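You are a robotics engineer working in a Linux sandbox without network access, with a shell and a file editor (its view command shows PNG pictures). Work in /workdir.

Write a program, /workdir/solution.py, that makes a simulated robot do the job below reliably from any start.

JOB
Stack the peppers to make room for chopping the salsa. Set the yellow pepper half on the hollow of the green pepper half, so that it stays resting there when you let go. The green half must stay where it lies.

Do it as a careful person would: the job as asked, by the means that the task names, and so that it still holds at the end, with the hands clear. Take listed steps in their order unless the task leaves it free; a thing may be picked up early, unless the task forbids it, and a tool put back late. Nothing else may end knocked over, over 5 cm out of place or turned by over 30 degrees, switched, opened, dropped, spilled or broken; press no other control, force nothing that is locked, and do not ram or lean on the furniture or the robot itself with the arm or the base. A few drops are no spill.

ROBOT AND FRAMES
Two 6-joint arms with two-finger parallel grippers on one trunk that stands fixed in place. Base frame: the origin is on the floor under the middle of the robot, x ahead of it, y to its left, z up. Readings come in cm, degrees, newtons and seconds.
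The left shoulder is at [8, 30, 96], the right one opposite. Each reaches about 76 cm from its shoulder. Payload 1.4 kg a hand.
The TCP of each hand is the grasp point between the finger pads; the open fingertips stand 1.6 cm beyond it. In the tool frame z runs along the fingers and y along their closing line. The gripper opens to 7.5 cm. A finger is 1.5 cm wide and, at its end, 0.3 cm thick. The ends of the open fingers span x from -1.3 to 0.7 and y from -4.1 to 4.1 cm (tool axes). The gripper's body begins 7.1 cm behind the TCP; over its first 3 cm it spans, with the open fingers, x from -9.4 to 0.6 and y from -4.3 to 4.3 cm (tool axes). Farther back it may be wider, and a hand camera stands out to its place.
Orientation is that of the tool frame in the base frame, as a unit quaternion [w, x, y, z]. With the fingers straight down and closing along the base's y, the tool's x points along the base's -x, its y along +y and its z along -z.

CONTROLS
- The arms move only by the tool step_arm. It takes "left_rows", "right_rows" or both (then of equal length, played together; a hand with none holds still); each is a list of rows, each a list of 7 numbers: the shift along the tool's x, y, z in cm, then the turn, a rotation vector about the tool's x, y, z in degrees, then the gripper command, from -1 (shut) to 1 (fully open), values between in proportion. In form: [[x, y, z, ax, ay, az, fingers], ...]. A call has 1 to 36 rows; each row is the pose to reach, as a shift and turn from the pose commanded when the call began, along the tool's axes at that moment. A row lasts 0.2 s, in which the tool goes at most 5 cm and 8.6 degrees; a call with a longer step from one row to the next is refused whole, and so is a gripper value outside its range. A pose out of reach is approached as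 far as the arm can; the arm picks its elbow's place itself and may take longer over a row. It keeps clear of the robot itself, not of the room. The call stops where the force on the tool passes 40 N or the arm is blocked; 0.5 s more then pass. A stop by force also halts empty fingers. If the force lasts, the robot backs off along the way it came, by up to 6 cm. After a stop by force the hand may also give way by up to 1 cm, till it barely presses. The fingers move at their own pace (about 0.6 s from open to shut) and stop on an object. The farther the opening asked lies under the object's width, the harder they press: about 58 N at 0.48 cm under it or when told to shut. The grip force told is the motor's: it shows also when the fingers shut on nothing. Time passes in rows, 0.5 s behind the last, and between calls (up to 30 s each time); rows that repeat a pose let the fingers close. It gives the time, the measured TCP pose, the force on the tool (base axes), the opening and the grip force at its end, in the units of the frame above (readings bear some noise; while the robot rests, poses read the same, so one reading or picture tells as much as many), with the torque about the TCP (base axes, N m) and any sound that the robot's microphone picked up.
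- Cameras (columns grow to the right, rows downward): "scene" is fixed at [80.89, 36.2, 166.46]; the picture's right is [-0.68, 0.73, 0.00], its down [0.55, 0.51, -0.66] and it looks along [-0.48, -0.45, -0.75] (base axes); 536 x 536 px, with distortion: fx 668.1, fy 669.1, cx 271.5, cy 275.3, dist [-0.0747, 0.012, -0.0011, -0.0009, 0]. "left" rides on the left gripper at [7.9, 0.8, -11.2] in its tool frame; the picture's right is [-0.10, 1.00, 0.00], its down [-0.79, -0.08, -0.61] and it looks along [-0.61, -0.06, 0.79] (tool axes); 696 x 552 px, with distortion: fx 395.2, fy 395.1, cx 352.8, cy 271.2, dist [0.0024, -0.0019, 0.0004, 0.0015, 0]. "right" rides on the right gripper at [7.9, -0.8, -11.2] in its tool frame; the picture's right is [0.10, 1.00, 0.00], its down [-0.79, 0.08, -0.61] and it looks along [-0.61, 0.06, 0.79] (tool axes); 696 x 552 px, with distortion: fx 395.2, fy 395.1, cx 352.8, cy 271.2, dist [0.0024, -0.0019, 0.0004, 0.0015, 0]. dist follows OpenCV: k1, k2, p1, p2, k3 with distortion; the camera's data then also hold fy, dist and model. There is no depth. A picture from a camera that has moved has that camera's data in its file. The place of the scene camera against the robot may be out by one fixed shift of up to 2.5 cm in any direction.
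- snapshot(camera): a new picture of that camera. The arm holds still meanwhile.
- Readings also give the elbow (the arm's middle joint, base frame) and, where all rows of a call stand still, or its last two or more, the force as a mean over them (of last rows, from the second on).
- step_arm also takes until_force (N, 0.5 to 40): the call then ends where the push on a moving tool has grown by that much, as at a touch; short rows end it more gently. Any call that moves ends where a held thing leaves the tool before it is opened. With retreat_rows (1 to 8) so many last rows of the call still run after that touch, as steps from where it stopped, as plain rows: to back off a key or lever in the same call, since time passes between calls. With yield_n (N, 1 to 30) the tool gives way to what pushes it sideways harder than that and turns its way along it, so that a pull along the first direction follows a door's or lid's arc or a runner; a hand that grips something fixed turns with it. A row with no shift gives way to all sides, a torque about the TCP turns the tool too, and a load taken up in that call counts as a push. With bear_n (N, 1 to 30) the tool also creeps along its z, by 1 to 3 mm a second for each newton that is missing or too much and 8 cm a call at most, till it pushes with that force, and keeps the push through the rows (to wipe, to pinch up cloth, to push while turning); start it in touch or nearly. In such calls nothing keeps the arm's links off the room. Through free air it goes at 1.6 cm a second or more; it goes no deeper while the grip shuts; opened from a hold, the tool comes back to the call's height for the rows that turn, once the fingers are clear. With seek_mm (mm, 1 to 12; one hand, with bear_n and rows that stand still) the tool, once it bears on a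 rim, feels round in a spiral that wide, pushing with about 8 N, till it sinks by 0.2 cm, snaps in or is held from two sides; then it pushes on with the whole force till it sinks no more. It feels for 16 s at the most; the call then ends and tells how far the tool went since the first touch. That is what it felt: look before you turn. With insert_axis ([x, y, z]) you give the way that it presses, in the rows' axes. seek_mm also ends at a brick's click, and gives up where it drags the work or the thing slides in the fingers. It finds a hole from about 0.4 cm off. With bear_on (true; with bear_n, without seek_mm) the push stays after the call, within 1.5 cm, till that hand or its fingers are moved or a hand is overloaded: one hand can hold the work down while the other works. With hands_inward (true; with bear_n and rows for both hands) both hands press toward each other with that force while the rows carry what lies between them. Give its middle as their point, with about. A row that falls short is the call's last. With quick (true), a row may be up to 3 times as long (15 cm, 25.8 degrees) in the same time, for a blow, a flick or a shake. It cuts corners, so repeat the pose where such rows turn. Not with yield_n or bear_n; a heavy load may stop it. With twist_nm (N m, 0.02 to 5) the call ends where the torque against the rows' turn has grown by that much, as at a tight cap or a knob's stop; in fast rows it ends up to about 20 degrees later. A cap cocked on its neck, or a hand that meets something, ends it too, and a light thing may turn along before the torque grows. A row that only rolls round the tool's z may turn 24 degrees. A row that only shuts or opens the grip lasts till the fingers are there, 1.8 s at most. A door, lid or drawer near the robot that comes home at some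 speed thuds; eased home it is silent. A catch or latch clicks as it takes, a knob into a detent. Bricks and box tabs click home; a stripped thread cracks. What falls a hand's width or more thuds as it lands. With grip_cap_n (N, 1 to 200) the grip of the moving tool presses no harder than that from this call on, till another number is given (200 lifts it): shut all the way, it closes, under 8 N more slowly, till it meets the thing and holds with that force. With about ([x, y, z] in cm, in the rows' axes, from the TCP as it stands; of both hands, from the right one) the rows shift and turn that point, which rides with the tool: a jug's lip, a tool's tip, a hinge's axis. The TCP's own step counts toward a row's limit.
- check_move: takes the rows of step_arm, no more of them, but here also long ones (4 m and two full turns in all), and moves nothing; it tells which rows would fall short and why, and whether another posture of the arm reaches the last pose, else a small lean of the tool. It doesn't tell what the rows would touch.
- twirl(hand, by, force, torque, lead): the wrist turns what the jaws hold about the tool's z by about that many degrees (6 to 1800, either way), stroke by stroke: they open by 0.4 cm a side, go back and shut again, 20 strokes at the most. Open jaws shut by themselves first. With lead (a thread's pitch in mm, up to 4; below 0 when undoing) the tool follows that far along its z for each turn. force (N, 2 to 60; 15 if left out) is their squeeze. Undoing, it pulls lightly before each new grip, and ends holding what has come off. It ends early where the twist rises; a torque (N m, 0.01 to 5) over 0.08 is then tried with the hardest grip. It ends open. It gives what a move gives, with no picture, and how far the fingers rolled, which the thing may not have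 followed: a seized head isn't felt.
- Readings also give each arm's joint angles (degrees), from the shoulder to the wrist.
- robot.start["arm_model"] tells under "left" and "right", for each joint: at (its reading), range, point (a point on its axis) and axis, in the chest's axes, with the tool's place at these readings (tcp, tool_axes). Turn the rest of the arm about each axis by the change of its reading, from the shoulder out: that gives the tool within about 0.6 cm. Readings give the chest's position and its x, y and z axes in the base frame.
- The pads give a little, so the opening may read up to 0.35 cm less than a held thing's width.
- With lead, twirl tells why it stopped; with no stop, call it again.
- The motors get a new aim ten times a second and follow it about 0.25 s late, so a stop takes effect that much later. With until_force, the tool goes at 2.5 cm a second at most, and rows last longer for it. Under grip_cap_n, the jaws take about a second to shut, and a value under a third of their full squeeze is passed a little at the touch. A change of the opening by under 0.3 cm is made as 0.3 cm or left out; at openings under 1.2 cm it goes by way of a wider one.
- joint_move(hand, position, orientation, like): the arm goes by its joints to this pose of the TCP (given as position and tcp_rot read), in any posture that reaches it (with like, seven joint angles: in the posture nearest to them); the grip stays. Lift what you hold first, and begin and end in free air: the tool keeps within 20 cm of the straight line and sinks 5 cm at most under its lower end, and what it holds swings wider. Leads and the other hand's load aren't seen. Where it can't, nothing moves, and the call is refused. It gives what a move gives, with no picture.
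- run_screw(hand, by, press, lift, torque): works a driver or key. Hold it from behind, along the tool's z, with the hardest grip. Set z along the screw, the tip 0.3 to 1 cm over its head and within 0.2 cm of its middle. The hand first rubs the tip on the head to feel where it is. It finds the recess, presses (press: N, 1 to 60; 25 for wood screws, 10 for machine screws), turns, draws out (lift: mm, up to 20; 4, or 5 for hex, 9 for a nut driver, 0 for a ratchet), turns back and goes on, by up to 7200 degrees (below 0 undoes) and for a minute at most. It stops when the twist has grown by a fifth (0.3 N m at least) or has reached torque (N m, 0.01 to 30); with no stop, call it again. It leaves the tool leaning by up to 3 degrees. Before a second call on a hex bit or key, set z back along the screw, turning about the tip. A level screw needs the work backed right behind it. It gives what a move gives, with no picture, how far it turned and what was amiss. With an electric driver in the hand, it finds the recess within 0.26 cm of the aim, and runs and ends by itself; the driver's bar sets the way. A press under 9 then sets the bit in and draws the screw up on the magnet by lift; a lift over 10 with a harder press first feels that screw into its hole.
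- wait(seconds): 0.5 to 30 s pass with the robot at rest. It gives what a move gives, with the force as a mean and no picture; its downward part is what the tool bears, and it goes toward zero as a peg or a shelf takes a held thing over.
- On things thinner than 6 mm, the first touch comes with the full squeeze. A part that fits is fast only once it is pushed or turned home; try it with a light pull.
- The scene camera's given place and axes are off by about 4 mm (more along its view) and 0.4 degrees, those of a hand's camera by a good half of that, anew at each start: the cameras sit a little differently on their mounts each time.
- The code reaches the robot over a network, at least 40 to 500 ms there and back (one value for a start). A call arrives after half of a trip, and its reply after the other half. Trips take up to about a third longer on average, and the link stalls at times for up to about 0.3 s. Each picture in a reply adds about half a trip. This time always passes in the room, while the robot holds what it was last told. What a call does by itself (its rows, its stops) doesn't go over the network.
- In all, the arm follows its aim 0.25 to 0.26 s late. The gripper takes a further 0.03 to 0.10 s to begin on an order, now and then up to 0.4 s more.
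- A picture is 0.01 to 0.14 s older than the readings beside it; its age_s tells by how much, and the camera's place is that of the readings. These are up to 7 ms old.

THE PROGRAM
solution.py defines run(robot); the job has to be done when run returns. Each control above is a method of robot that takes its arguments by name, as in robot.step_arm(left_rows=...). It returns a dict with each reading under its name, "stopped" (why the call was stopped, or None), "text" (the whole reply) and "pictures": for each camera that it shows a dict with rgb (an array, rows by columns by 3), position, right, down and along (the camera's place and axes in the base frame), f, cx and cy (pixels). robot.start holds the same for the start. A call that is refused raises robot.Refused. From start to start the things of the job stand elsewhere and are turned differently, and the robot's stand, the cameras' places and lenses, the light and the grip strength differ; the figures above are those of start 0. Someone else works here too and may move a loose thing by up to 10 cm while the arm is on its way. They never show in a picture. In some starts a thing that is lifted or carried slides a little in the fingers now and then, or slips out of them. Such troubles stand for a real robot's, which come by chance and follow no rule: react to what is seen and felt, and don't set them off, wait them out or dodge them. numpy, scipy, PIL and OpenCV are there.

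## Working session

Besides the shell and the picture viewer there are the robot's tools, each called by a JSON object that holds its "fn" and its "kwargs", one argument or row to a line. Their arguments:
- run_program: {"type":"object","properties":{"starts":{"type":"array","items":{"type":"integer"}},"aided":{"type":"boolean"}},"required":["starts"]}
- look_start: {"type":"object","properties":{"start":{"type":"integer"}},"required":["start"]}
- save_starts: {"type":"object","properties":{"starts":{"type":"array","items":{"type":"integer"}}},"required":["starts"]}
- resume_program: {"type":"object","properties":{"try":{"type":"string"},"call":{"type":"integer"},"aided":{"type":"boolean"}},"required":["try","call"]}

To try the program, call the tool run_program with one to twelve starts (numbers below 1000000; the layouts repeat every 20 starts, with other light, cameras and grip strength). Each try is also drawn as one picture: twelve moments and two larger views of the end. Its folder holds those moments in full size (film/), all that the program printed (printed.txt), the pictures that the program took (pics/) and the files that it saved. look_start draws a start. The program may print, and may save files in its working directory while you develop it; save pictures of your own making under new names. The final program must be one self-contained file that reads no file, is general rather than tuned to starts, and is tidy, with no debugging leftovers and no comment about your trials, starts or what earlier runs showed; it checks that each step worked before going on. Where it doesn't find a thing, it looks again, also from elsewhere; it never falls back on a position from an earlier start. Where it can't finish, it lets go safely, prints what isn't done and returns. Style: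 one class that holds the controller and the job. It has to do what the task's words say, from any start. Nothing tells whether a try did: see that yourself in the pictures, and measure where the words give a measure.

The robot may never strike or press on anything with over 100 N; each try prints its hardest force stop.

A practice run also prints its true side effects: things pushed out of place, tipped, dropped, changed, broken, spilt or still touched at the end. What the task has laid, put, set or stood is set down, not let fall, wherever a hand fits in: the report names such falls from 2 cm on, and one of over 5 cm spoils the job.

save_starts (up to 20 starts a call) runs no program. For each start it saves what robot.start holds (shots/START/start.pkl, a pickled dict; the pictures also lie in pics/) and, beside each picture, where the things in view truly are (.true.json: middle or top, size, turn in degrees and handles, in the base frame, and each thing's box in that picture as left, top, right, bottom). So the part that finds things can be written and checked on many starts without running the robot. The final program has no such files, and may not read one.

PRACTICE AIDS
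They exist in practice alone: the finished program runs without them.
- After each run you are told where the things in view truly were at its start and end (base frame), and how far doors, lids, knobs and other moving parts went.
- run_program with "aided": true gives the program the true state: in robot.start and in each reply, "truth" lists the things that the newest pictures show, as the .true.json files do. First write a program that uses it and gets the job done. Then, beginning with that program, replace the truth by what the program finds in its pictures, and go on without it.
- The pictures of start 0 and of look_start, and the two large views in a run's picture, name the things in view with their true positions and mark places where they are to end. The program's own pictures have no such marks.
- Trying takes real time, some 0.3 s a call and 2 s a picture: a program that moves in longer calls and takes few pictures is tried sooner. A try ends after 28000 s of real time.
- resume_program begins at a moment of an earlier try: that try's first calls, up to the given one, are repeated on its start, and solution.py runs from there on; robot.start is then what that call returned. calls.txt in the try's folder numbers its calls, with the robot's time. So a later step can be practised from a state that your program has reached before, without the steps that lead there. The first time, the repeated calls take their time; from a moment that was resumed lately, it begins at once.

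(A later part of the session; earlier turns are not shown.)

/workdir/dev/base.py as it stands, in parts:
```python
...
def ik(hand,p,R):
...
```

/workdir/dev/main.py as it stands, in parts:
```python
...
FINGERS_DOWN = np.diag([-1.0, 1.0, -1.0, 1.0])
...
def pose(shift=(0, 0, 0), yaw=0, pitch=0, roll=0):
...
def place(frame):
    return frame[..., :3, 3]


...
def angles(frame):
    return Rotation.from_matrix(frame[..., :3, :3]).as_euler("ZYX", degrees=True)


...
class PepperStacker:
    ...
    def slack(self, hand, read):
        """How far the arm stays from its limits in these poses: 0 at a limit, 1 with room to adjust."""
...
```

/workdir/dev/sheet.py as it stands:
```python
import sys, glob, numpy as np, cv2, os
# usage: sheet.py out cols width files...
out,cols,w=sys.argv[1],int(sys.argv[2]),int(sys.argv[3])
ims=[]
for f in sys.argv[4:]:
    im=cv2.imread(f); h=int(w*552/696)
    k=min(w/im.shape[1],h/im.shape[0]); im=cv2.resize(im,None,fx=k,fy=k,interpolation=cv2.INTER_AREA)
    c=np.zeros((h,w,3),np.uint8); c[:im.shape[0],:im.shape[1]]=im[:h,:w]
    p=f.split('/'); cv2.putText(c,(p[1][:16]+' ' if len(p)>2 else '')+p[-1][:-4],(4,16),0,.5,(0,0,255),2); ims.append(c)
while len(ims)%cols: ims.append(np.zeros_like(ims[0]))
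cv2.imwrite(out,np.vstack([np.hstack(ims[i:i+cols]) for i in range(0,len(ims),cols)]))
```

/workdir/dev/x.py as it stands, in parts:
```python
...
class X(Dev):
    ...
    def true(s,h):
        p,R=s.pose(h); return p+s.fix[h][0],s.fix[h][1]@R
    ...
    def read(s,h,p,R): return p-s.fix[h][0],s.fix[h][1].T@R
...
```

```bash
cd /workdir && sed -n 420,900p dev/main.py
```

```text
                    edges.append((view, edge))
            x = least_squares(misses, x, max_nfev=8, ftol=1e-3, args=(edges, tolerance)).x
        return posed(x)

    def match(self, views, name, frame):
        """How well a half at this pose covers its patch, in the worst view that shows it; 0 if none does."""
        scores = []
        for view in views:
            pixels, layer = self.project(view, apply(frame, self.skins[name])), view[name]
            if (self.sample(np.uint8(~layer["hidden"]), pixels, order=0) > 0).mean() > 0.2:
                model = self.paint(view, pixels)
                patch = np.isin(layer["blobs"], layer["blobs"][model]) & (layer["blobs"] > 0)
                patch &= cv2.dilate(np.uint8(model), np.ones((41, 41))) > 0
                scores.append((model & patch)[~layer["hidden"]].sum() / (model | patch)[~layer["hidden"]].sum())
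        return min(scores, default=0)

    def track(self, views, name, spread):
        """Refines a half's pose; tells whether it is still about where it was."""
        if name not in self.halves:
            return False
        frame = self.fit(views, name, self.halves[name], spread)
        if self.match(views, name, frame) < 0.85:
            return False
        self.halves[name] = frame
        return True

    def search(self, views, name, spread):
        """Tries a half at every turn on each patch of its colour and size that lies within reach."""
        found = []
        for view in views:
            blobs = view[name]["blobs"]
            for label in range(1, blobs.max() + 1):
                foot = self.point_at(view, ndimage.center_of_mass(blobs == label)[::-1], COUNTER + 2) - 2 * UP
                if min(apart(foot, self.shoulder(hand)) for hand in HANDS) > 76:
                    continue
                size = self.paint(view, self.project(view, self.skins[name] + foot)).sum()
                if 0.35 * size < (blobs == label).sum() < 1.7 * size:
                    found += [self.fit(views, name, pose(foot, yaw), spread) for yaw in range(0, 360, 30)]
            scores = [self.match(views, name, frame) for frame in found]
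            if max(scores, default=0) > 0.82:
                self.halves[name] = found[np.argmax(scores)]
                return True
        return False

    def peek(self, point):
        """A picture of a point on the counter from above, taken by the nearer hand."""
        hand = min(HANDS, key=lambda name: apart(point, self.shoulder(name)))
        out = point - self.shoulder(hand)
        short = np.arange(4, 50)[:, None] * out * [1, 1, 0] / norm(out[:2])
        tools = pose(point - short + 13 * UP, bearing(out), -30) @ FINGERS_DOWN
        self.go(hand, tools[np.argmax(self.slack(hand, self.as_read(hand, tools)) > 0.5)])
        view = self.look(hand)
        self.withdraw()
        return view

    def survey(self, views):
        """Finds both halves with the hands out of the way, and looks from elsewhere if need be."""
        self.withdraw()
        self.map = self.look("scene")
        lookouts = [place(frame) * [1, 1, 0] + COUNTER * UP for frame in self.halves.values()]
        lookouts += [np.array([self.chest[0] + 55, y, COUNTER]) for y in (12, -12, 35, -35)]
        while True:
            views, found = [*views, self.map], []
            for name in ("green", "yellow"):
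                spread = LOOSE if name == "yellow" and len(views) > 1 else LYING
                found.append(self.track(views, name, spread) or self.search(views, name, spread))
            if all(found):
                yellow, green = self.halves["yellow"], self.halves["green"]
                if place(yellow)[2] < COUNTER + 0.8 and tilt(yellow) < 15:
                    flat = pose([*place(yellow)[:2], COUNTER], angles(yellow)[0])
                    self.halves["yellow"] = self.fit(views, "yellow", flat, LYING)
                if len(views) > 1 or apart(place(yellow), place(green)) > 9:
                    return
                lookouts.insert(0, place(green))
            if not lookouts:
                raise RuntimeError("the pepper halves are not both to be seen")
            views = [self.peek(lookouts.pop(0))]

    def hollow(self):
        return apply(self.halves["green"], HOLLOW)

    def is_stacked(self):
        yellow = self.halves["yellow"]
        return (apart(apply(yellow, UP), self.hollow()) < 1.5 and tilt(yellow) < 25
                and place(yellow)[2] > COUNTER + 1.7)

    # ---- planning ----

    @staticmethod
    def grips():
        """Ways to hold the yellow half by its ends, as tools in its frame, and how awkward each is."""
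        side, skew, slant, lean = np.array(list(itertools.product(
            (90, -90), (0, -6, 6), (0, -8, 8), range(15, 46, 5))), float).T
        height = (2.4 + abs(slant) / 40)[:, None] * UP
        tools = pose(height, side + skew, 0, slant) @ pose(pitch=-lean) @ FINGERS_DOWN @ pose(-PAD)
        return tools, abs(skew) / 4 + abs(slant) / 3 + ((lean - 20) / 15) ** 2

    def hooks(self):
        """Ways to straddle the yellow half's wall away from its rib, as tools in its frame."""
        rim, tools = self.skins["yellow"][-1], []
        for index, side, lean in itertools.product([*range(12, 29, 2), *range(46, 61, 2)], (90, -90), (25, 32, 40)):
            heading = bearing(np.cross(UP, rim[index + 4] - rim[index - 4]))
            wall = pose(rim[index], heading) @ pose([0.5, 0, -0.7], pitch=-lean)
            tools.append(wall @ FINGERS_DOWN @ pose(yaw=side) @ pose([0.3, 0, -0.55]))
        return np.array(tools)

    @staticmethod
    def raised(tools, up, back=0):
        result = tools.copy()
        result[..., :3, 3] += up * UP - back * tools[..., :3, 2]
        return result

    def strain(self, hand, tools, up=3, back=5):
        """The cost of reaching these poses and of backing off from them; endless where that fails."""
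        read = self.as_read(hand, tools)
        slack = np.minimum(self.slack(hand, read), self.slack(hand, self.raised(read, up, back)) + 0.2)
        return np.where(slack > 0.6, np.maximum(0, 1.8 - slack) ** 2 * 1.5, np.inf)

    def plan(self, busy=None):
        """The next move: its hand, its kind, the tool in the yellow half's frame, and where the half goes."""
        yellow, (grips, awkward) = self.halves["yellow"], self.grips()
        here, yaw = place(yellow), angles(yellow)[0]
        spots = np.array([[here[0] + x, here[1] + y, COUNTER] for x in range(-18, 10, 3) for y in range(-24, 25, 3)])
        spots = spots[(self.room(spots, False) > 5) & (apart(spots, self.hollow()) > 12)]
        spots = spots[np.argsort(apart(spots, here))[:90]]
        rests = pose(np.r_[[here], spots][:, None], yaw + np.arange(0, 360, 20))
        rests[0, 0] = yellow
        tools = rests[:, :, None] @ grips
        cameras = tools[..., :3, :3] @ place(self.mount["left"]) + place(tools)
        on_counter = cameras[..., 0] > place(rests)[..., 0].min()
        near = (apart(cameras, self.hollow()) < 9) | on_counter & (self.room(cameras, True) < 3)
        blocked = np.where(near & (cameras[..., 2] < COUNTER + 7.5), np.inf, 0)
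        # Costs by hand, spot, turn of the half and grip; the first spot and turn are the present ones.
        hold = np.array([self.strain(hand, tools) + blocked + awkward for hand in HANDS])
        goals = pose(self.hollow(), np.arange(0, 360, 10))[:, None] @ grips
        finish = np.array([self.strain(hand, goals, 2, 3).min(0) for hand in HANDS])
        direct = hold + finish[:, None, None]
        onward = hold + (direct.min((0, 3)) + 4 + apart(place(rests), here) / 15)[:, :, None]
        onward[:, 0] = np.inf
        relay = hold + onward.min((1, 2), keepdims=True)
        prospect = np.minimum(direct, relay)[:, :, 0].min((0, 2))
        hooks = self.hooks()
        pull = (here - place(rests[1:, 0])) / (apart(here, place(rests[1:, 0]))[:, None] + 1e-6)
        headings = (yellow @ hooks)[:, :3, 2] * [1, 1, 0]
        in_line = pull @ (headings / norm(headings, axis=1, keepdims=True)).T
        way_free = self.room(np.array([(here + spots) / 2, (here + 3 * spots) / 4]), False).min(0) > 4.5
        effort = np.where((in_line > 0.8) & way_free[:, None], 10 * (1 - in_line), np.inf)
        effort += (prospect[1:] + 6 + apart(spots, here) / 5)[:, None]
        options = []
        for n, hand in enumerate(HANDS):
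            change = 0 if busy in (None, hand) else 2
            g = direct[n, 0, 0].argmin()
            options.append((direct[n, 0, 0, g] + change, hand, "stack", grips[g], None))
            g = relay[n, 0, 0].argmin()
            rest = rests[np.unravel_index(onward[n, ..., g].argmin(), rests.shape[:2])]
            options.append((relay[n, 0, 0, g] + change, hand, "shift", grips[g], rest))
            if len(spots):
                draw = effort + self.strain(hand, yellow @ hooks) + self.strain(hand, rests[1:, :1] @ hooks)
                s, g = np.unravel_index(draw.argmin(), draw.shape)
                options.append((draw[s, g] + change, hand, "draw", hooks[g], rests[s + 1, 0]))
        cost, *move = min(options, key=lambda option: option[0])
        if not np.isfinite(cost):
            raise RuntimeError("the pepper halves are out of reach")
        return move

    # ---- the job ----

    def line_up(self, hand, grip, up, back, within):
        """Brings the tool to a pose by the yellow half, watching that the half stays where it is."""
        for _ in range(4):
            self.settle(hand, self.raised(self.halves["yellow"] @ grip, up, back), 0.7 * np.array(within))
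            if not self.track([self.look(hand)], "yellow", STEADY):
                raise RuntimeError("the yellow half has moved")
            if self.is_at(hand, self.raised(self.halves["yellow"] @ grip, up, back), within):
                return
        raise RuntimeError("the fingers do not line up with the yellow half")

    def approach(self):
        """Chooses the next move and brings its hand over the yellow half."""
        hand, _, grip, _ = self.plan()
        for _ in range(3):
            self.go(hand, self.raised(self.halves["yellow"] @ grip, 3, 5))
            views = [self.look(hand)]
            on_counter = place(self.halves["yellow"])[2] < COUNTER + 0.1
            if not (self.search(views, "yellow", LYING) if on_counter else self.track(views, "yellow", STEADY)):
                raise RuntimeError("the yellow half has moved")
            chosen, kind, grip, rest = self.plan(hand)
            if chosen != hand:
                self.withdraw()
                hand = chosen
            elif apart(place(self.tool(hand)), place(self.raised(self.halves["yellow"] @ grip, 3, 5))) < 3 \
                    and norm(rotvec(inv(self.tool(hand)) @ self.halves["yellow"] @ grip)) < 20:
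                return hand, kind, grip, rest
        raise RuntimeError("no hand gets over the yellow half")

    def draw(self, hand, hook, rest):
        """Slides the yellow half along the counter, with its wall loosely between the fingers."""
        self.set_fingers(hand, 2.3)
        self.line_up(hand, hook, 0, 3, (0.25, 0.5, 0.6))
        self.line_up(hand, hook, 0, 0, (0.4, 0.6, 0.5))
        self.set_fingers(hand, 1.45)
        self.go(hand, self.raised(rest @ hook, 0.4), 1.2)
        self.halves["yellow"] = rest
        self.set_fingers(hand, 2.3)
        self.go(hand, self.raised(self.tool(hand), 1.5, 6), 1.5)

    def pick(self, hand, grip):
        self.line_up(hand, grip, 3, 0, (0.17, 0.5, 0.7))
        self.line_up(hand, grip, 0, 0, (0.45, 0.6, 0.45))
        self.set_fingers(hand, 0)
        self.held = inv(self.tool(hand)) @ self.halves["yellow"]
        self.watch(hand)

    def watch(self, hand):
        """Checks that the hand still holds the yellow half, and sees how it sits in the fingers."""
        view = self.look(hand)
        self.halves["yellow"] = self.tool(hand) @ self.held
        if not (5.3 < self.state[hand + "_finger_gap"] < 7.2 and self.track([view], "yellow", HELD)):
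            raise RuntimeError("the yellow half is not in the fingers")
        self.held = inv(self.tool(hand)) @ self.halves["yellow"]
        return view

    def holding_at(self, hand, foot, yaw=0):
        """The tool, turned by yaw from how it stands, that holds the yellow half upright over a foot point."""
        tool = pose(yaw=yaw) @ self.tool(hand)
        tool[:3, 3] += foot + 2 * UP - apply(tool @ self.held, 2 * UP)
        return tool

    def lift(self, hand):
        """Brings the held half to the height at which it just clears the green one."""
        foot = np.append(apply(self.halves["yellow"], 2 * UP)[:2], COUNTER + CARRY_HEIGHT)
        self.settle(hand, self.holding_at(hand, foot), (1, 1, 0.35))
        return self.watch(hand)

    def find_green(self, view):
        """Looks for the green half past the held one, and then with the scene camera."""
        if self.track([view], "green", LYING):
            return
        scene = [self.look("scene")]
        if not (self.track(scene, "green", LYING) or self.search(scene, "green", LYING)
                or self.search([view], "green", LYING)):
            raise RuntimeError("the green half is not to be seen")

    def stack(self, hand):
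        """Carries the held half over the green one and lowers it onto the hollow."""
        for _ in range(4):
            over = np.append(self.hollow()[:2], COUNTER + CARRY_HEIGHT)
            yaws = np.arange(-180, 180, 10)
            tools = np.array([self.holding_at(hand, over, yaw) for yaw in yaws])
            costs = self.strain(hand, self.raised(tools, -1.5), 2, 3) + abs(yaws) / 200
            if not np.isfinite(costs.min()):
                raise RuntimeError("the green half is out of this hand's reach")
            self.go(hand, tools[costs.argmin()], 1.8)
            self.find_green(self.watch(hand))
            if apart(self.hollow(), over) < 2:
                break
        else:
            raise RuntimeError("the green half does not stay in place")
        self.settle(hand, self.holding_at(hand, self.hollow() + 1.2 * UP), (0.25, 0.25, 0.5))
        self.find_green(self.watch(hand))
        if apart(self.hollow(), place(self.halves["yellow"])) > 1.5:
            raise RuntimeError("the green half has moved")
        self.lower(hand, self.hollow())

    def lower(self, hand, foot):
        """Sets the held half down with its foot on a point, lets go and backs off."""
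        self.settle(hand, self.holding_at(hand, foot + 0.1 * UP), (0.4, 0.4, 0.25))
        self.halves["yellow"] = self.tool(hand) @ self.held
        self.let_go(hand)

    def let_go(self, hand):
        self.held = None
        self.set_fingers(hand, OPEN)
        self.travel(hand, self.raised(self.sent[hand], 2.5, 0.5), 1.2)
        self.travel(hand, self.raised(self.sent[hand], 1.5, 4.5), 2)

    def shift(self, hand, rest):
        """Sets the held half down at a spot from which an arm can take it to the green one."""
        yaw = angles(rest)[0] - angles(self.halves["yellow"])[0]
        self.go(hand, self.holding_at(hand, place(rest) + CARRY_HEIGHT * UP, yaw), 1.8)
        self.watch(hand)
        self.lower(hand, place(rest))

    def run(self):
        views = []
        for _ in range(8):
            self.survey(views)
            if self.is_stacked():
                print("The yellow half rests on the hollow of the green half.")
                return
            hand, kind, grip, rest = self.approach()
            if kind == "draw":
                self.draw(hand, grip, rest)
            else:
                self.pick(hand, grip)
                self.lift(hand)
                self.stack(hand) if kind == "stack" else self.shift(hand, rest)
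            views = [self.look(hand)]


def run(robot):
    PepperStacker(robot).run()
```

```bash
cd /workdir && cat dev/mk.sh dev/dbg.py dev/t_plan.py dev/base.py
```

```text
#!/bin/sh
# dev/mk.sh 1|0 : build the instrumented solution; dev/mk.sh final : the plain one
cd /workdir
if [ "$1" = final ]; then cp dev/main.py solution.py; else (cat dev/main.py; echo "VERBOSE=$1"; cat dev/dbg.py) > solution.py; fi

import pickle, time as _time
np.set_printoptions(precision=2, suppress=True, linewidth=200)
class Spy:
    def __init__(s, robot): s.r = robot; s.start = robot.start; s.Refused = robot.Refused; s.truth = {}; s.log = []; s.n = 0
    def __getattr__(s, name):
        def call(**k):
            rep = getattr(s.r, name)(**k); s.n += 1; s.log.append((name, k, rep))
            if 'pictures' in rep and rep['pictures']: s.truth = {t['name'].split()[0]: t for t in rep.get('truth', []) if 'pepper half' in t['name']}
            return rep
        return call
class Dbg(PepperStacker):
    pic = 0
    def P(s, *a): print(f"[{s.robot.n}|{s.state['time_s']}]", *a)
    def play(s, hand, path, **o):
        try: super().play(hand, path, **o)
        finally:
            r = s.reading(hand)
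            if VERBOSE: s.P('  mv', hand[0], len(path), 'tool', place(s.tool(hand)), 'lag', place(r) - place(s.sent[hand]), 'gap', s.state[hand + '_finger_gap'], s.state[hand + '_gripper_force'], 'F', s.state[hand + '_ft_force'], [v for k, v in s.state.items() if 'sound' in k or 'heard' in k] or '')
    def look(s, c):
        v = super().look(c); v['cam'] = c
        if c in HANDS:
            a, b = s.sighted[c]
            if VERBOSE or v.get('landmarks', 0) < 80: s.P('  look', c, v.get('landmarks'), 'fix', place(b) - place(a), rotvec(b @ inv(a)), 'mount', place(s.mount[c]))
        return v
    def show(s, tag, views, name, ok):
        f = s.halves.get(name); t = s.robot.truth.get(name)
        if f is None: s.P(tag, name, 'none'); return
        s.P(tag, name, ok, [v['cam'][0] for v in views], 'mid', apply(f, (1.5 if name == 'yellow' else 1.8) * UP), 'yaw', round(angles(f)[0]), 'tilt', round(tilt(f)), 'iou', np.array([s.match([v], name, f) for v in views]), *(['| TRUE', t['centre'], t.get('yaw'), t.get('tilt')] if t else []))
        for v in views:
            im = v.setdefault('draw', v['rgb'].copy())
            cv2.drawContours(im, cv2.findContours(np.uint8(v['hidden']), 0, 1)[0], -1, (255, 0, 0))
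            uv = s.project(v, apply(f, s.skins[name])); cv2.drawContours(im, cv2.findContours(np.uint8(s.paint(v, uv)), 0, 1)[0], -1, (255, 0, 255))
            cv2.polylines(im, [np.int32(uv[-1])], True, (0, 255, 255))
            cv2.imwrite(f"v{v.setdefault('n', s.robot.n):03d}.jpg", im[..., ::-1])
    def track(s, views, name, spread):
        ok = super().track(views, name, spread)
        if name in s.halves: s.show('track', views, name, ok)
        return ok
    def search(s, views, name, spread):
        ok = super().search(views, name, spread); s.show('search', views, name, ok); return ok
    def plan(s, busy=None):
        m = super().plan(busy); T = s.halves['yellow'] @ m[2]
        s.P('PLAN', m[0], m[1], 'ypr', angles(T @ FINGERS_DOWN), 'slack', round(float(s.slack(m[0], s.as_read(m[0], T))), 1), '' if m[3] is None else (place(m[3]), round(angles(m[3])[0])))
        return m
def run(robot):
    spy = Spy(robot)
    try: Dbg(spy).run()
    finally: pickle.dump((robot.start, spy.log), open('log.pkl', 'wb'))
import pickle,time,sys
exec(open('dev/main.py').read())
np.set_printoptions(precision=1,suppress=True)
class R:
    def __init__(s,st): s.start=st
    def snapshot(s,camera): return s.start
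ims=[]
for k in map(int,sys.argv[1:]) if sys.argv[1:] else range(20):
    st=pickle.load(open(f'shots/{k}/start.pkl','rb')); J=PepperStacker(R(st)); t=time.time()
    J.map=J.look('scene'); ok=[J.search([J.map],n,LYING) for n in ('green','yellow')]; t1=time.time()
    print(k,ok,[round(J.match([J.map],n,J.halves[n]),2) for n in J.halves],place(J.halves['yellow']),place(J.halves['green']),round(t1-t,1))
    G=np.stack(np.broadcast_arrays(np.arange(20,90,.25)[:,None],np.arange(-45,45,.25),90),-1); r=J.room(G,False); px=J.project(J.map,G).astype(np.float32)
    im=cv2.remap(J.map['rgb'],px[...,0],px[...,1],1); im[r==0]=im[r==0]*.5+[0,0,100]; im[r>5]=im[r>5]*.7+[0,70,0]; ims.append(im[::-1,::-1,::-1])
    t1=time.time()
    try:
        m=J.plan(); T=J.halves['yellow']@m[2]
        print('    ',m[0],m[1],angles(T@FINGERS_DOWN),J.slack(m[0],T).round(1),'' if m[3] is None else (place(m[3]),angles(m[3])[0].round()),round(time.time()-t1,1))
    except RuntimeError as e: print('    ',e)
if len(ims)==20: cv2.imwrite('dev/o.png',np.vstack([np.hstack(ims[i:i+5]) for i in range(0,20,5)]))
import numpy as np, pickle
from scipy.spatial.transform import Rotation as Rot
np.set_printoptions(precision=2,suppress=True)
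UP=np.array([0,0,1.])
def unit(v): v=np.array(v,float); return v/np.linalg.norm(v)
def tool(az,tilt,roll):
    """fingers lean by tilt towards azimuth az; roll about z"""
    R0=np.diag([-1.,1,-1])
    return Rot.from_euler('z',az,degrees=True).as_matrix()@Rot.from_euler('y',-tilt,degrees=True).as_matrix()@R0@Rot.from_euler('z',roll,degrees=True).as_matrix()
def ik(hand,p,R):
    s=np.array([6,30. if hand=='left' else -30.,96])
    W=p-16.64*R[:,2]-4.4*R[:,0]-s
    e=unit([W[0],W[1],0]); n=np.cross(UP,e); z=R[:,2]
    q6=np.degrees(np.arcsin(z@n)); a=unit(z-(z@n)*n)
    J=W-7.39*a; r=J@e-2; h=J[2]; d=np.hypot(r,h)
    c=(d*d-26.4**2-25.23**2)/(2*26.4*25.23)
    if c>1: return None,d
    el=np.arccos(c); q2=np.arctan2(r,h)-np.arctan2(25.23*np.sin(el),26.4+25.23*np.cos(el))
    q2=np.degrees(q2); q4=np.degrees(el)+13.76
    pitch=np.degrees(np.arctan2(a@e,a[2]))%360
    x0=np.cross(n,a); y0=np.cross(z,x0)
    q7=np.degrees(np.arctan2(R[:,0]@y0,R[:,0]@x0))
    return np.array([np.degrees(np.arctan2(e[1],e[0])),q2,q4,pitch-q2-q4,q6,q7]),d
class Dev:
    def __init__(s,robot):
        s.r=robot; s.last=dict(robot.start); s.g={'left':1,'right':1}; s.log=[]
        s.cmd={h:s.pose(h) for h in s.g}
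    def pose(s,h):
        q=s.last[h+'_tcp_rot']
        return np.array(s.last[h+'_position'],float),Rot.from_quat([q[1],q[2],q[3],q[0]]).as_matrix()
    def take(s,rep,tag=''):
        s.last.update(rep); s.log.append((tag,rep)); return rep
    def move(s,h,p,R=None,g=None,v=3.,w=7.,hold=0,tag='',**kw):
        p0,R0=s.cmd[h]; p=np.array(p,float)
        if R is None: R=R0
        if g is not None: s.g[h]=g
        d=R0.T@(p-p0); rv=np.degrees(Rot.from_matrix(R0.T@R).as_rotvec())
        n=int(min(36-hold,max(1,np.ceil(max(np.linalg.norm(d)/v,np.linalg.norm(rv)/w)))))
        rows=[[*map(float,d*k/n),*map(float,rv*k/n),float(s.g[h])] for k in list(range(1,n+1))+[n]*hold]
        rep=s.take(s.r.step_arm(**{h+'_rows':rows},**kw),tag)
        s.cmd[h]=(p,R); pm,Rm=s.pose(h)
        print(tag,h,'t',rep['time_s'],'to',p,'err',pm-p,np.degrees(Rot.from_matrix(Rm@R.T).as_rotvec()),'F',rep[h+'_ft_force'],'gap',rep[h+'_finger_gap'],rep[h+'_gripper_force'],'q',rep[h+'_joint angles'],rep['stopped'],list(rep.get('pictures',{})))
        return rep
    def snap(s,c,tag=''):
        return s.take(s.r.snapshot(camera=c),tag)
    def truth(s,name):
        for t in s.last.get('truth',[]):
            if t['name'].startswith(name): return t
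    def save(s):
        pickle.dump((s.r.start,s.log),open('log.pkl','wb'))
def fk(hand,q):
    s=np.array([6,30. if hand=='left' else -30.,96]); q=np.radians(q)
    e=np.array([np.cos(q[0]),np.sin(q[0]),0]); n=np.cross(UP,e)
    dirv=lambda a: np.sin(a)*e+np.cos(a)*UP
    a=dirv(q[1]+q[2]+q[3]); z=np.cos(q[4])*a+np.sin(q[4])*n
    x0=np.cross(n,a); x=np.cos(q[5])*x0+np.sin(q[5])*np.cross(z,x0)
    p=s+2*e+26.4*dirv(q[1])+25.23*dirv(q[1]+q[2]-np.radians(13.76))+7.39*a+16.64*z+4.4*x
    return p,np.c_[x,np.cross(z,x),z]
def play(s,h,poses,tag='',**kw):
    while poses:
        p0,R0=s.cmd[h]; part,poses=poses[:24],poses[24:]
        rows=[[*map(float,R0.T@(p-p0)),*map(float,Rot.from_matrix(R0.T@R).as_rotvec(degrees=True)),float(s.g[h])] for p,R in part]
        rep=s.take(s.r.step_arm(**{h+'_rows':rows},**kw),tag); p,R=part[-1]
        s.cmd[h]=(p,R); pm,Rm=s.pose(h)
        print(tag,h,'t',rep['time_s'],'err',pm-p,Rot.from_matrix(Rm@R.T).as_rotvec(degrees=True),rep['stopped'])
        if 'out of reach' in rep['text'] or rep['stopped']:
            s.cmd[h]=(pm,Rm); print('SHORT',[v for k,v in rep.items() if 'out of reach' in k]); return False
    return True
def swing(s,h,p,R,lift=0,tag=''):
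    p0,R0=s.cmd[h]; q0=ik(h,p0,R0)[0]; q1=ik(h,p,R)[0]
    for n in range(2,200):
        ps=[]
        for u in np.linspace(0,1,n+1):
            pp,RR=fk(h,q0+(q1-q0)*u); pp[2]=max(pp[2],p0[2]+(p[2]-p0[2])*u+lift*np.sin(np.pi*u)); ps.append((pp,RR))
        if all(np.linalg.norm(a[0]-b[0])<3.5 and Rot.from_matrix(a[1].T@b[1]).magnitude()<np.radians(6.5) for a,b in zip(ps,ps[1:])): break
    return play(s,h,ps[1:],tag)
Dev.play=play; Dev.swing=swing
```

```bash
cd /workdir && cat > dev/t_slack.py <<'EOF'
import pickle,sys
exec(open('dev/main.py').read())
import importlib.util
sp=importlib.util.spec_from_file_location('base','dev/base.py'); B=importlib.util.module_from_spec(sp); sp.loader.exec_module(B)
class R:
    def __init__(s,st): s.start=st
st=pickle.load(open('shots/0/start.pkl','rb')); J=PepperStacker(R(st))
print(st['arm_model']['left'])
rng=np.random.default_rng(0)
for i in range(14):
    T=pose([rng.uniform(35,65),rng.uniform(0,40),92.5],rng.uniform(-60,60),-rng.uniform(15,45))@FINGERS_DOWN
    q,d=B.ik('left',place(T),T[:3,:3])
    print(place(T),angles(T@FINGERS_DOWN),q,round(d,1),J.slack('left',T).round(2))
EOF
python3 dev/t_slack.py; python3 - <<'EOF'
import json
for k in range(20):
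    t=json.load(open(f'/workdir/shots/{k}/pics/000_scene.true.json')) if False else None
import glob
print(glob.glob('/workdir/shots/0/*')+glob.glob('/workdir/shots/0/pics/*'))
EOF
```

```text
{'at': [-0.08, 4.81, 0.0, 87.37, 87.55, 89.74, -0.18], 'range': [[-148.0, 173.0], [-88.0, 118.0], [0.0, 0.0], [2.0, 175.0], [-88.0, 88.0], [2.0, 178.0], [-118.0, 118.0]], 'point': [[6.0, 30.0, -4.09], [8.0, 30.0, 0.0], [8.0, 30.0, 0.0], [10.21, 30.0, 26.31], [34.93, 30.04, 31.37], [38.91, 30.05, 23.99], [34.98, 30.03, 20.44]], 'axis': [[0.0, 0.0, -1.0], [-0.0015, 1.0, 0.0], [0.0, 0.0, 0.0], [-0.0015, 1.0, 0.0], [-0.0015, 1.0, 0.0], [1.0, 0.0015, 0.0046], [-0.0046, 0.0046, 1.0]], 'slides': [False, False, False, False, False, False, False], 'tcp': [30.64, 29.97, 7.32], 'tool_axes': [[-1.0, 0.0016, -0.0046], [0.0016, 1.0, -0.0046], [0.0046, -0.0046, -1.0]]}
[54.11 10.79 92.5 ] [-55.08 -15.5   -0.  ] None 52.3 -0.35
[59.4  36.51 92.5 ] [ 12.8  -36.88   0.  ] [ 6.15 36.94 73.03 33.34  3.98 -5.32] 44.9 3.37
[51.31 37.4  92.5 ] [ 37.9  -15.08   0.  ] [  9.23  39.85  62.47  64.38   7.17 -27.83] 47.0 2.29
[60.72  1.34 92.5 ] [ 27.56 -20.27  -0.  ] None 61.1 -4.71
[60.9  21.66 92.5 ] [-24.03 -27.68   0.  ] [-7.52 55.6  36.81 60.89 -7.59 14.72] 50.6 0.52
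[35.85  4.97 92.5 ] [ 20.47 -34.42   0.  ] [-47.9   17.58  98.27  49.97  31.7  -64.33] 38.2 5.63
[53.46 15.35 92.5 ] [ 59.67 -44.43  -0.  ] [-27.    52.51  44.93  79.29  44.33 -85.33] 49.7 0.95
[55.57 26.02 92.5 ] [ 22.61 -26.67   0.  ] [ -6.58  38.45  66.58  51.29  12.65 -26.53] 46.2 2.69
[39.05 28.86 92.5 ] [  3.04 -24.31   0.  ] [ -2.45   1.63 116.29  37.87   2.26  -5.01] 32.3 4.77
[49.58 35.58 92.5 ] [ 52.09 -25.73   0.  ] [  4.14  27.88  82.48  51.74  18.81 -44.96] 42.6 4.5
[52.15 12.87 92.5 ] [ 11.32 -25.14  -0.  ] [-22.35  39.26  64.79  54.62  13.62 -31.09] 46.6 2.51
[46.75 35.61 92.5 ] [-32.74 -33.7    0.  ] [ 13.45  16.36 100.77  38.09 -23.6   40.93] 37.5 6.4
[37.52 33.31 92.5 ] [ 34.45 -22.18  -0.  ] [  3.96   1.69 115.47  43.48  11.04 -28.6 ] 32.6 4.87
[61.29  2.34 92.5 ] [-19.67 -19.51  -0.  ] None 59.7 -4.01
['/workdir/shots/0/start.pkl', '/workdir/shots/0/pics', '/workdir/shots/0/pics/000_scene.png', '/workdir/shots/0/pics/000_left.json', '/workdir/shots/0/pics/000_left.png', '/workdir/shots/0/pics/000_scene.json', '/workdir/shots/0/pics/000_scene.true.json', '/workdir/shots/0/pics/000_right.true.json', '/workdir/shots/0/pics/000_right.png', '/workdir/shots/0/pics/000_left.true.json', '/workdir/shots/0/pics/000_right.json']
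```

```bash
cd /workdir && dev/mk.sh 1 && python3 dev/t_plan.py 2>&1 | head -60
```

```text
0 [True, True] [np.float64(0.97), np.float64(0.94)] [49.9 12.6 90. ] [ 51.5 -13.9  90. ] 0.8
     left shift [-85.7 -35.    0. ] 3.0 (array([40.9,  6.6, 90. ]), np.float64(-56.0)) 2.1
1 [True, True] [np.float64(0.97), np.float64(0.94)] [52.3 23.4 90. ] [44.1 -3.4 90. ] 0.7
     left stack [-75.5 -40.    0. ] 3.2  2.2
2 [True, True] [np.float64(0.9), np.float64(0.96)] [59.7 22.4 90. ] [57.3 -0.5 90. ] 0.5
     left stack [-28.6 -40.    0. ] 3.7  2.4
3 [True, True] [np.float64(0.94), np.float64(0.94)] [65.6  7.1 90. ] [ 52.8 -11.1  90. ] 0.6
     left draw [-88.5  -0.   40. ] 1.2 (array([47.6,  1.1, 90. ]), np.float64(111.0)) 2.1
4 [True, True] [np.float64(0.96), np.float64(0.93)] [53.9 26.1 90. ] [51.5  2.8 90. ] 0.8
     left stack [-18.3 -30.    0. ] 4.6  2.2
5 [True, True] [np.float64(0.96), np.float64(0.92)] [50.2 26.5 90. ] [ 42.3 -11.7  90. ] 0.8
     left stack [ 37.4 -35.    0. ] 5.9  2.2
6 [True, True] [np.float64(0.89), np.float64(0.95)] [42.5 16.2 90. ] [51.  -9.6 90. ] 0.6
     left stack [ -2. -45.  -0.] 3.6  2.1
7 [True, True] [np.float64(0.97), np.float64(0.95)] [51.1  6.  90. ] [49.1 -8.5 90. ] 0.7
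     left stack [-109.5  -39.5   10.4] 1.9  1.9
8 [True, True] [np.float64(0.97), np.float64(0.96)] [43.2  6.2 90. ] [44.5 -7.4 90. ] 0.5
     left stack [-82.2 -35.    0. ] 5.5  1.8
9 [True, True] [np.float64(0.97), np.float64(0.93)] [52.9 28.  90. ] [44.1  1.7 90. ] 0.6
     left stack [ 14.5 -25.    0. ] 4.0  1.8
10 [True, True] [np.float64(0.96), np.float64(0.92)] [50.1  8.3 90. ] [ 48.8 -17.6  90. ] 0.6
     right stack [ 25.8 -40.    0. ] 1.9  2.1
11 [True, True] [np.float64(0.95), np.float64(0.95)] [39.  10.2 90. ] [41.2 -1.6 90. ] 0.5
     right stack [ 58.4 -30.    0. ] 2.9  1.6
12 [True, True] [np.float64(0.93), np.float64(0.91)] [58.   2.3 90. ] [47. -2. 90.] 0.5
     left draw [-108.    0.   32.] 3.2 (array([49. , 11.3, 90. ]), np.float64(-69.0)) 1.9
13 [True, True] [np.float64(0.96), np.float64(0.95)] [53.8  5.1 90. ] [ 48.3 -10.5  90. ] 0.5
     left stack [-48. -40.   0.] 3.8  2.0
14 [True, True] [np.float64(0.97), np.float64(0.94)] [51.1  7.8 90. ] [ 45.  -19.9  90. ] 0.7
     left shift [-59.5 -30.    0. ] 3.0 (array([42.1,  1.8, 90. ]), np.float64(-69.0)) 2.1
15 [True, True] [np.float64(0.97), np.float64(0.94)] [35.3 12.7 90. ] [39.4 -9.5 90. ] 0.5
     left stack [-93.9 -30.    0. ] 5.7  1.8
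16 [True, True] [np.float64(0.98), np.float64(0.95)] [50.  11.6 90. ] [ 49.6 -18.4  90. ] 0.5
     left shift [-14.4 -25.    0. ] 3.8 (array([44. ,  5.6, 90. ]), np.float64(116.0)) 2.0
17 [True, True] [np.float64(0.96), np.float64(0.95)] [57.7 16.9 90. ] [49.7 -9.4 90. ] 0.5
     left stack [-23.7 -40.    0. ] 4.4  1.8
18 [True, True] [np.float64(0.9), np.float64(0.92)] [62.9  5.1 90. ] [ 49.9 -23.4  90. ] 0.4
     right draw [123.2  -0.  -40. ] 1.6 (array([53.9, -0.9, 90. ]), np.float64(112.0)) 1.8
19 [True, True] [np.float64(0.91), np.float64(0.95)] [48.9  1.  90. ] [ 44.6 -15.1  90. ] 0.4
     left stack [-27. -40.  -0.] 5.1  1.8
```

{"fn": "run_program", "kwargs": {
  "starts": [8,1,4],
  "aided": true
}}

```text
start 8: the program crashed; ended at 0 s after 0 calls; force stops 0; side effects: none; picture: runs/017_start8/film.png
truly, at the start (base frame, cm): yellow pepper half middle [42.6, 5.7, 91.5], turned -174.0 degrees; green pepper half middle [44.0, -7.8, 91.8], turned 171.0 degrees; kitchen scale middle [54.0, -72.0, 90.9], turned -86.0 degrees
truly, at the end (base frame, cm): yellow pepper half middle [42.6, 5.7, 91.5], turned -174.0 degrees; green pepper half middle [44.0, -7.8, 91.8], turned 171.0 degrees; kitchen scale middle [54.0, -72.0, 90.9], turned -86.0 degrees
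Traceback (most recent call last):
  File "solution.py", line 770, in run
    try: Dbg(spy).run()
         ~~~~~~~~~~~~^^
  File "solution.py", line 706, in run
    self.survey(views)
    ~~~~~~~~~~~^^^^^^^
  File "solution.py", line 477, in survey
    self.withdraw()
    ~~~~~~~~~~~~~^^
  File "solution.py", line 214, in withdraw
    self.travel(hand, home, 3.5)
    ~~~~~~~~~~~^^^^^^^^^^^^^^^^^
  File "solution.py", line 176, in travel
    raise RuntimeError(f"the {hand} arm cannot reach that far")
RuntimeError: the left arm cannot reach that far

start 1: the program crashed; ended at 0 s after 0 calls; force stops 0; side effects: none; picture: runs/017_start1/film.png
truly, at the start (base frame, cm): yellow pepper half middle [53.6, 23.0, 91.5], turned 10.0 degrees; green pepper half middle [45.3, -3.7, 91.8], turned -73.0 degrees; kitchen scale tare button middle [45.8, -73.1, 91.9], slid to -0.0 (shut 0.0, open 0.2); kitchen scale middle [54.0, -67.0, 90.9], turned -86.0 degrees
truly, at the end (base frame, cm): yellow pepper half middle [53.6, 23.0, 91.5], turned 10.0 degrees; green pepper half middle [45.3, -3.7, 91.8], turned -73.0 degrees; kitchen scale tare button middle [45.8, -73.1, 91.9], slid to -0.0 (shut 0.0, open 0.2); kitchen scale middle [54.0, -67.0, 90.9], turned -86.0 degrees
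truly, parts that move: kitchen scale tare button slides from 0 (shut) to 2 (open) mm: -0 at the start, -0 to -0 on the way, -0 at the end
Traceback (most recent call last):
  File "solution.py", line 770, in run
    try: Dbg(spy).run()
         ~~~~~~~~~~~~^^
  File "solution.py", line 706, in run
    self.survey(views)
    ~~~~~~~~~~~^^^^^^^
  File "solution.py", line 477, in survey
    self.withdraw()
    ~~~~~~~~~~~~~^^
  File "solution.py", line 214, in withdraw
    self.travel(hand, home, 3.5)
    ~~~~~~~~~~~^^^^^^^^^^^^^^^^^
  File "solution.py", line 176, in travel
    raise RuntimeError(f"the {hand} arm cannot reach that far")
RuntimeError: the left arm cannot reach that far

start 4: the program crashed; ended at 0 s after 0 calls; force stops 0; side effects: none; picture: runs/017_start4/film.png
truly, at the start (base frame, cm): yellow pepper half middle [53.6, 27.6, 91.5], turned 70.0 degrees; green pepper half middle [51.4, 4.4, 91.8], turned -120.0 degrees; kitchen scale tare button middle [45.8, -73.1, 91.9], slid to -0.0 (shut 0.0, open 0.2); kitchen scale middle [54.0, -67.0, 90.9], turned -86.0 degrees; top pan unit pan drawer middle [54.6, -65.4, 77.0], slid to 0.0 (shut 0.0, open 47.5)
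truly, at the end (base frame, cm): yellow pepper half middle [53.6, 27.6, 91.5], turned 70.0 degrees; green pepper half middle [51.4, 4.4, 91.8], turned -120.0 degrees; kitchen scale tare button middle [45.8, -73.1, 91.9], slid to -0.0 (shut 0.0, open 0.2); kitchen scale middle [54.0, -67.0, 90.9], turned -86.0 degrees; top pan unit pan drawer middle [54.6, -65.4, 77.0], slid to 0.0 (shut 0.0, open 47.5)
truly, parts that move: kitchen scale tare button slides from 0 (shut) to 2 (open) mm: -0 at the start, -0 to -0 on the way, -0 at the end; top pan unit pan drawer slides from 0 (shut) to 475 (open) mm: 0 at the start, 0 to 0 on the way, 0 at the end
Traceback (most recent call last):
  File "solution.py", line 770, in run
    try: Dbg(spy).run()
         ~~~~~~~~~~~~^^
  File "solution.py", line 706, in run
    self.survey(views)
    ~~~~~~~~~~~^^^^^^^
  File "solution.py", line 477, in survey
    self.withdraw()
    ~~~~~~~~~~~~~^^
  File "solution.py", line 214, in withdraw
    self.travel(hand, home, 3.5)
    ~~~~~~~~~~~^^^^^^^^^^^^^^^^^
  File "solution.py", line 176, in travel
    raise RuntimeError(f"the {hand} arm cannot reach that far")
RuntimeError: the left arm cannot reach that far
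```

```bash
cd /workdir && python3 dev/sheet.py dev/s.png 5 380 $(for k in $(seq 0 19); do echo shots/$k/pics/000_scene.png; done) && python3 - <<'EOF'
import pickle,numpy as np
np.set_printoptions(precision=1,suppress=True)
for k in range(20):
    st=pickle.load(open(f'shots/{k}/start.pkl','rb'))
    print(k,st['left_position'],st['left_joint angles'],st['right_position'],st['right_joint angles'],np.array(st['pictures']['scene']['position']))
EOF
```

```text
0 [30.65, 29.96, 103.32] [-0.1, 4.8, 0.0, 87.4, 87.6, 89.7, -0.2] [23.7, -46.35, 103.48] [-36.2, 1.3, 0.0, 90.8, 87.5, 90.5, -36.1] [ 80.9  36.2 166.5]
1 [30.6, 29.99, 103.34] [0.3, 4.8, 0.0, 87.4, 87.6, 90.4, -0.3] [23.78, -46.4, 103.47] [-36.2, 1.3, 0.0, 90.7, 87.2, 90.5, -35.9] [100.6  65.8 176.8]
2 [30.36, 30.06, 88.63] [-0.3, 7.8, 0.0, 118.2, 54.5, 89.8, -0.1] [30.61, -29.85, 88.44] [0.3, 8.0, 0.0, 118.3, 53.5, 89.9, -0.3] [ -0.4 -73.4 181.1]
3 [39.84, 30.37, 88.66] [-0.4, 26.6, 0.0, 93.0, 60.0, 90.4, -0.3] [39.83, -30.16, 88.53] [-0.3, 26.7, 0.0, 93.2, 59.8, 90.0, -0.3] [ 23.   54.6 155.4]
4 [30.54, 29.87, 103.3] [0.1, 4.8, 0.0, 87.5, 87.7, 89.6, -0.3] [23.81, -46.09, 103.37] [-36.2, 1.5, 0.0, 90.8, 87.6, 89.6, -35.9] [ 90.5  23.  169.8]
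5 [30.61, 30.0, 103.28] [0.2, 4.9, 0.0, 87.4, 87.6, 90.3, -0.2] [23.7, -46.34, 103.46] [-36.2, 1.4, 0.0, 90.7, 87.5, 90.5, -35.9] [ 97.7  28.9 149.7]
6 [30.61, 30.24, 103.39] [-0.4, 4.7, 0.0, 87.4, 87.6, 90.1, -0.2] [23.71, -46.35, 103.49] [-36.2, 1.3, 0.0, 90.7, 87.5, 90.4, -36.1] [  3.  -53.  167.4]
7 [30.6, 29.99, 103.31] [-0.2, 4.8, 0.0, 87.4, 87.6, 89.6, -0.3] [23.66, -46.27, 103.44] [-36.2, 1.4, 0.0, 90.8, 87.6, 90.4, -35.9] [ 65.8  54.9 155.7]
8 [30.57, 30.05, 103.35] [-0.3, 4.7, 0.0, 87.4, 87.6, 89.6, -0.3] [23.76, -46.38, 103.51] [-36.2, 1.3, 0.0, 90.7, 87.3, 90.5, -36.0] [ 99.9   5.3 151.9]
9 [30.53, 29.81, 103.29] [0.3, 4.8, 0.0, 87.4, 87.7, 89.7, -0.4] [23.8, -46.13, 103.37] [-36.2, 1.4, 0.0, 90.8, 87.6, 89.6, -35.9] [ 80.1  22.8 174.7]
10 [30.6, 29.99, 103.34] [-0.3, 4.7, 0.0, 87.4, 87.6, 89.5, -0.2] [23.69, -46.32, 103.48] [-36.2, 1.4, 0.0, 90.7, 87.6, 90.5, -36.0] [ 54.5 -75.8 152.2]
11 [30.56, 30.24, 103.36] [-0.3, 4.7, 0.0, 87.4, 87.6, 90.3, -0.2] [24.05, -46.32, 103.45] [-36.2, 1.2, 0.0, 90.7, 86.9, 89.7, -36.0] [  9.4  43.1 166.4]
12 [30.71, 30.02, 88.54] [0.3, 7.8, 0.0, 118.2, 53.6, 90.4, -0.2] [30.85, -30.06, 88.56] [0.3, 7.7, 0.0, 118.2, 53.2, 90.5, -0.1] [ 12.  -47.8 160.3]
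13 [30.68, 30.03, 88.48] [-0.3, 7.9, 0.0, 118.3, 53.6, 89.7, -0.3] [30.68, -30.05, 88.45] [-0.3, 7.9, 0.0, 118.3, 53.5, 89.7, -0.2] [ 58.4 -57.4 155.3]
14 [30.65, 29.99, 103.32] [0.3, 4.8, 0.0, 87.4, 87.5, 90.4, -0.3] [23.67, -46.38, 103.44] [-36.5, 1.4, 0.0, 90.7, 87.6, 90.2, -36.4] [ 30.3 -67.3 165.7]
15 [30.54, 29.79, 103.33] [0.3, 4.8, 0.0, 87.4, 87.7, 89.6, -0.3] [23.8, -46.14, 103.42] [-36.2, 1.3, 0.0, 90.8, 87.5, 89.7, -35.9] [ 32.3 -60.6 168.3]
16 [30.67, 30.12, 88.46] [-0.1, 7.9, 0.0, 118.3, 53.5, 90.2, -0.3] [30.57, -29.98, 88.4] [0.3, 8.0, 0.0, 118.3, 53.6, 90.4, -0.2] [ 80.9  22.8 168.6]
17 [30.44, 30.03, 88.58] [0.3, 7.8, 0.0, 118.2, 54.2, 90.5, -0.2] [30.7, -29.8, 88.46] [0.3, 7.9, 0.0, 118.3, 53.4, 89.6, -0.3] [ 13.7 -43.1 164.7]
18 [39.69, 30.01, 88.52] [0.3, 26.6, 0.0, 93.3, 59.9, 90.5, -0.3] [30.76, -30.01, 88.43] [0.3, 7.9, 0.0, 118.3, 53.2, 90.4, -0.2] [  7.3 102.9 215.1]
19 [30.64, 30.14, 103.35] [-0.2, 4.8, 0.0, 87.4, 87.6, 90.2, -0.2] [23.92, -46.53, 103.48] [-36.2, 1.2, 0.0, 90.7, 86.8, 90.7, -36.0] [  5.  -45.9 173.1]
```

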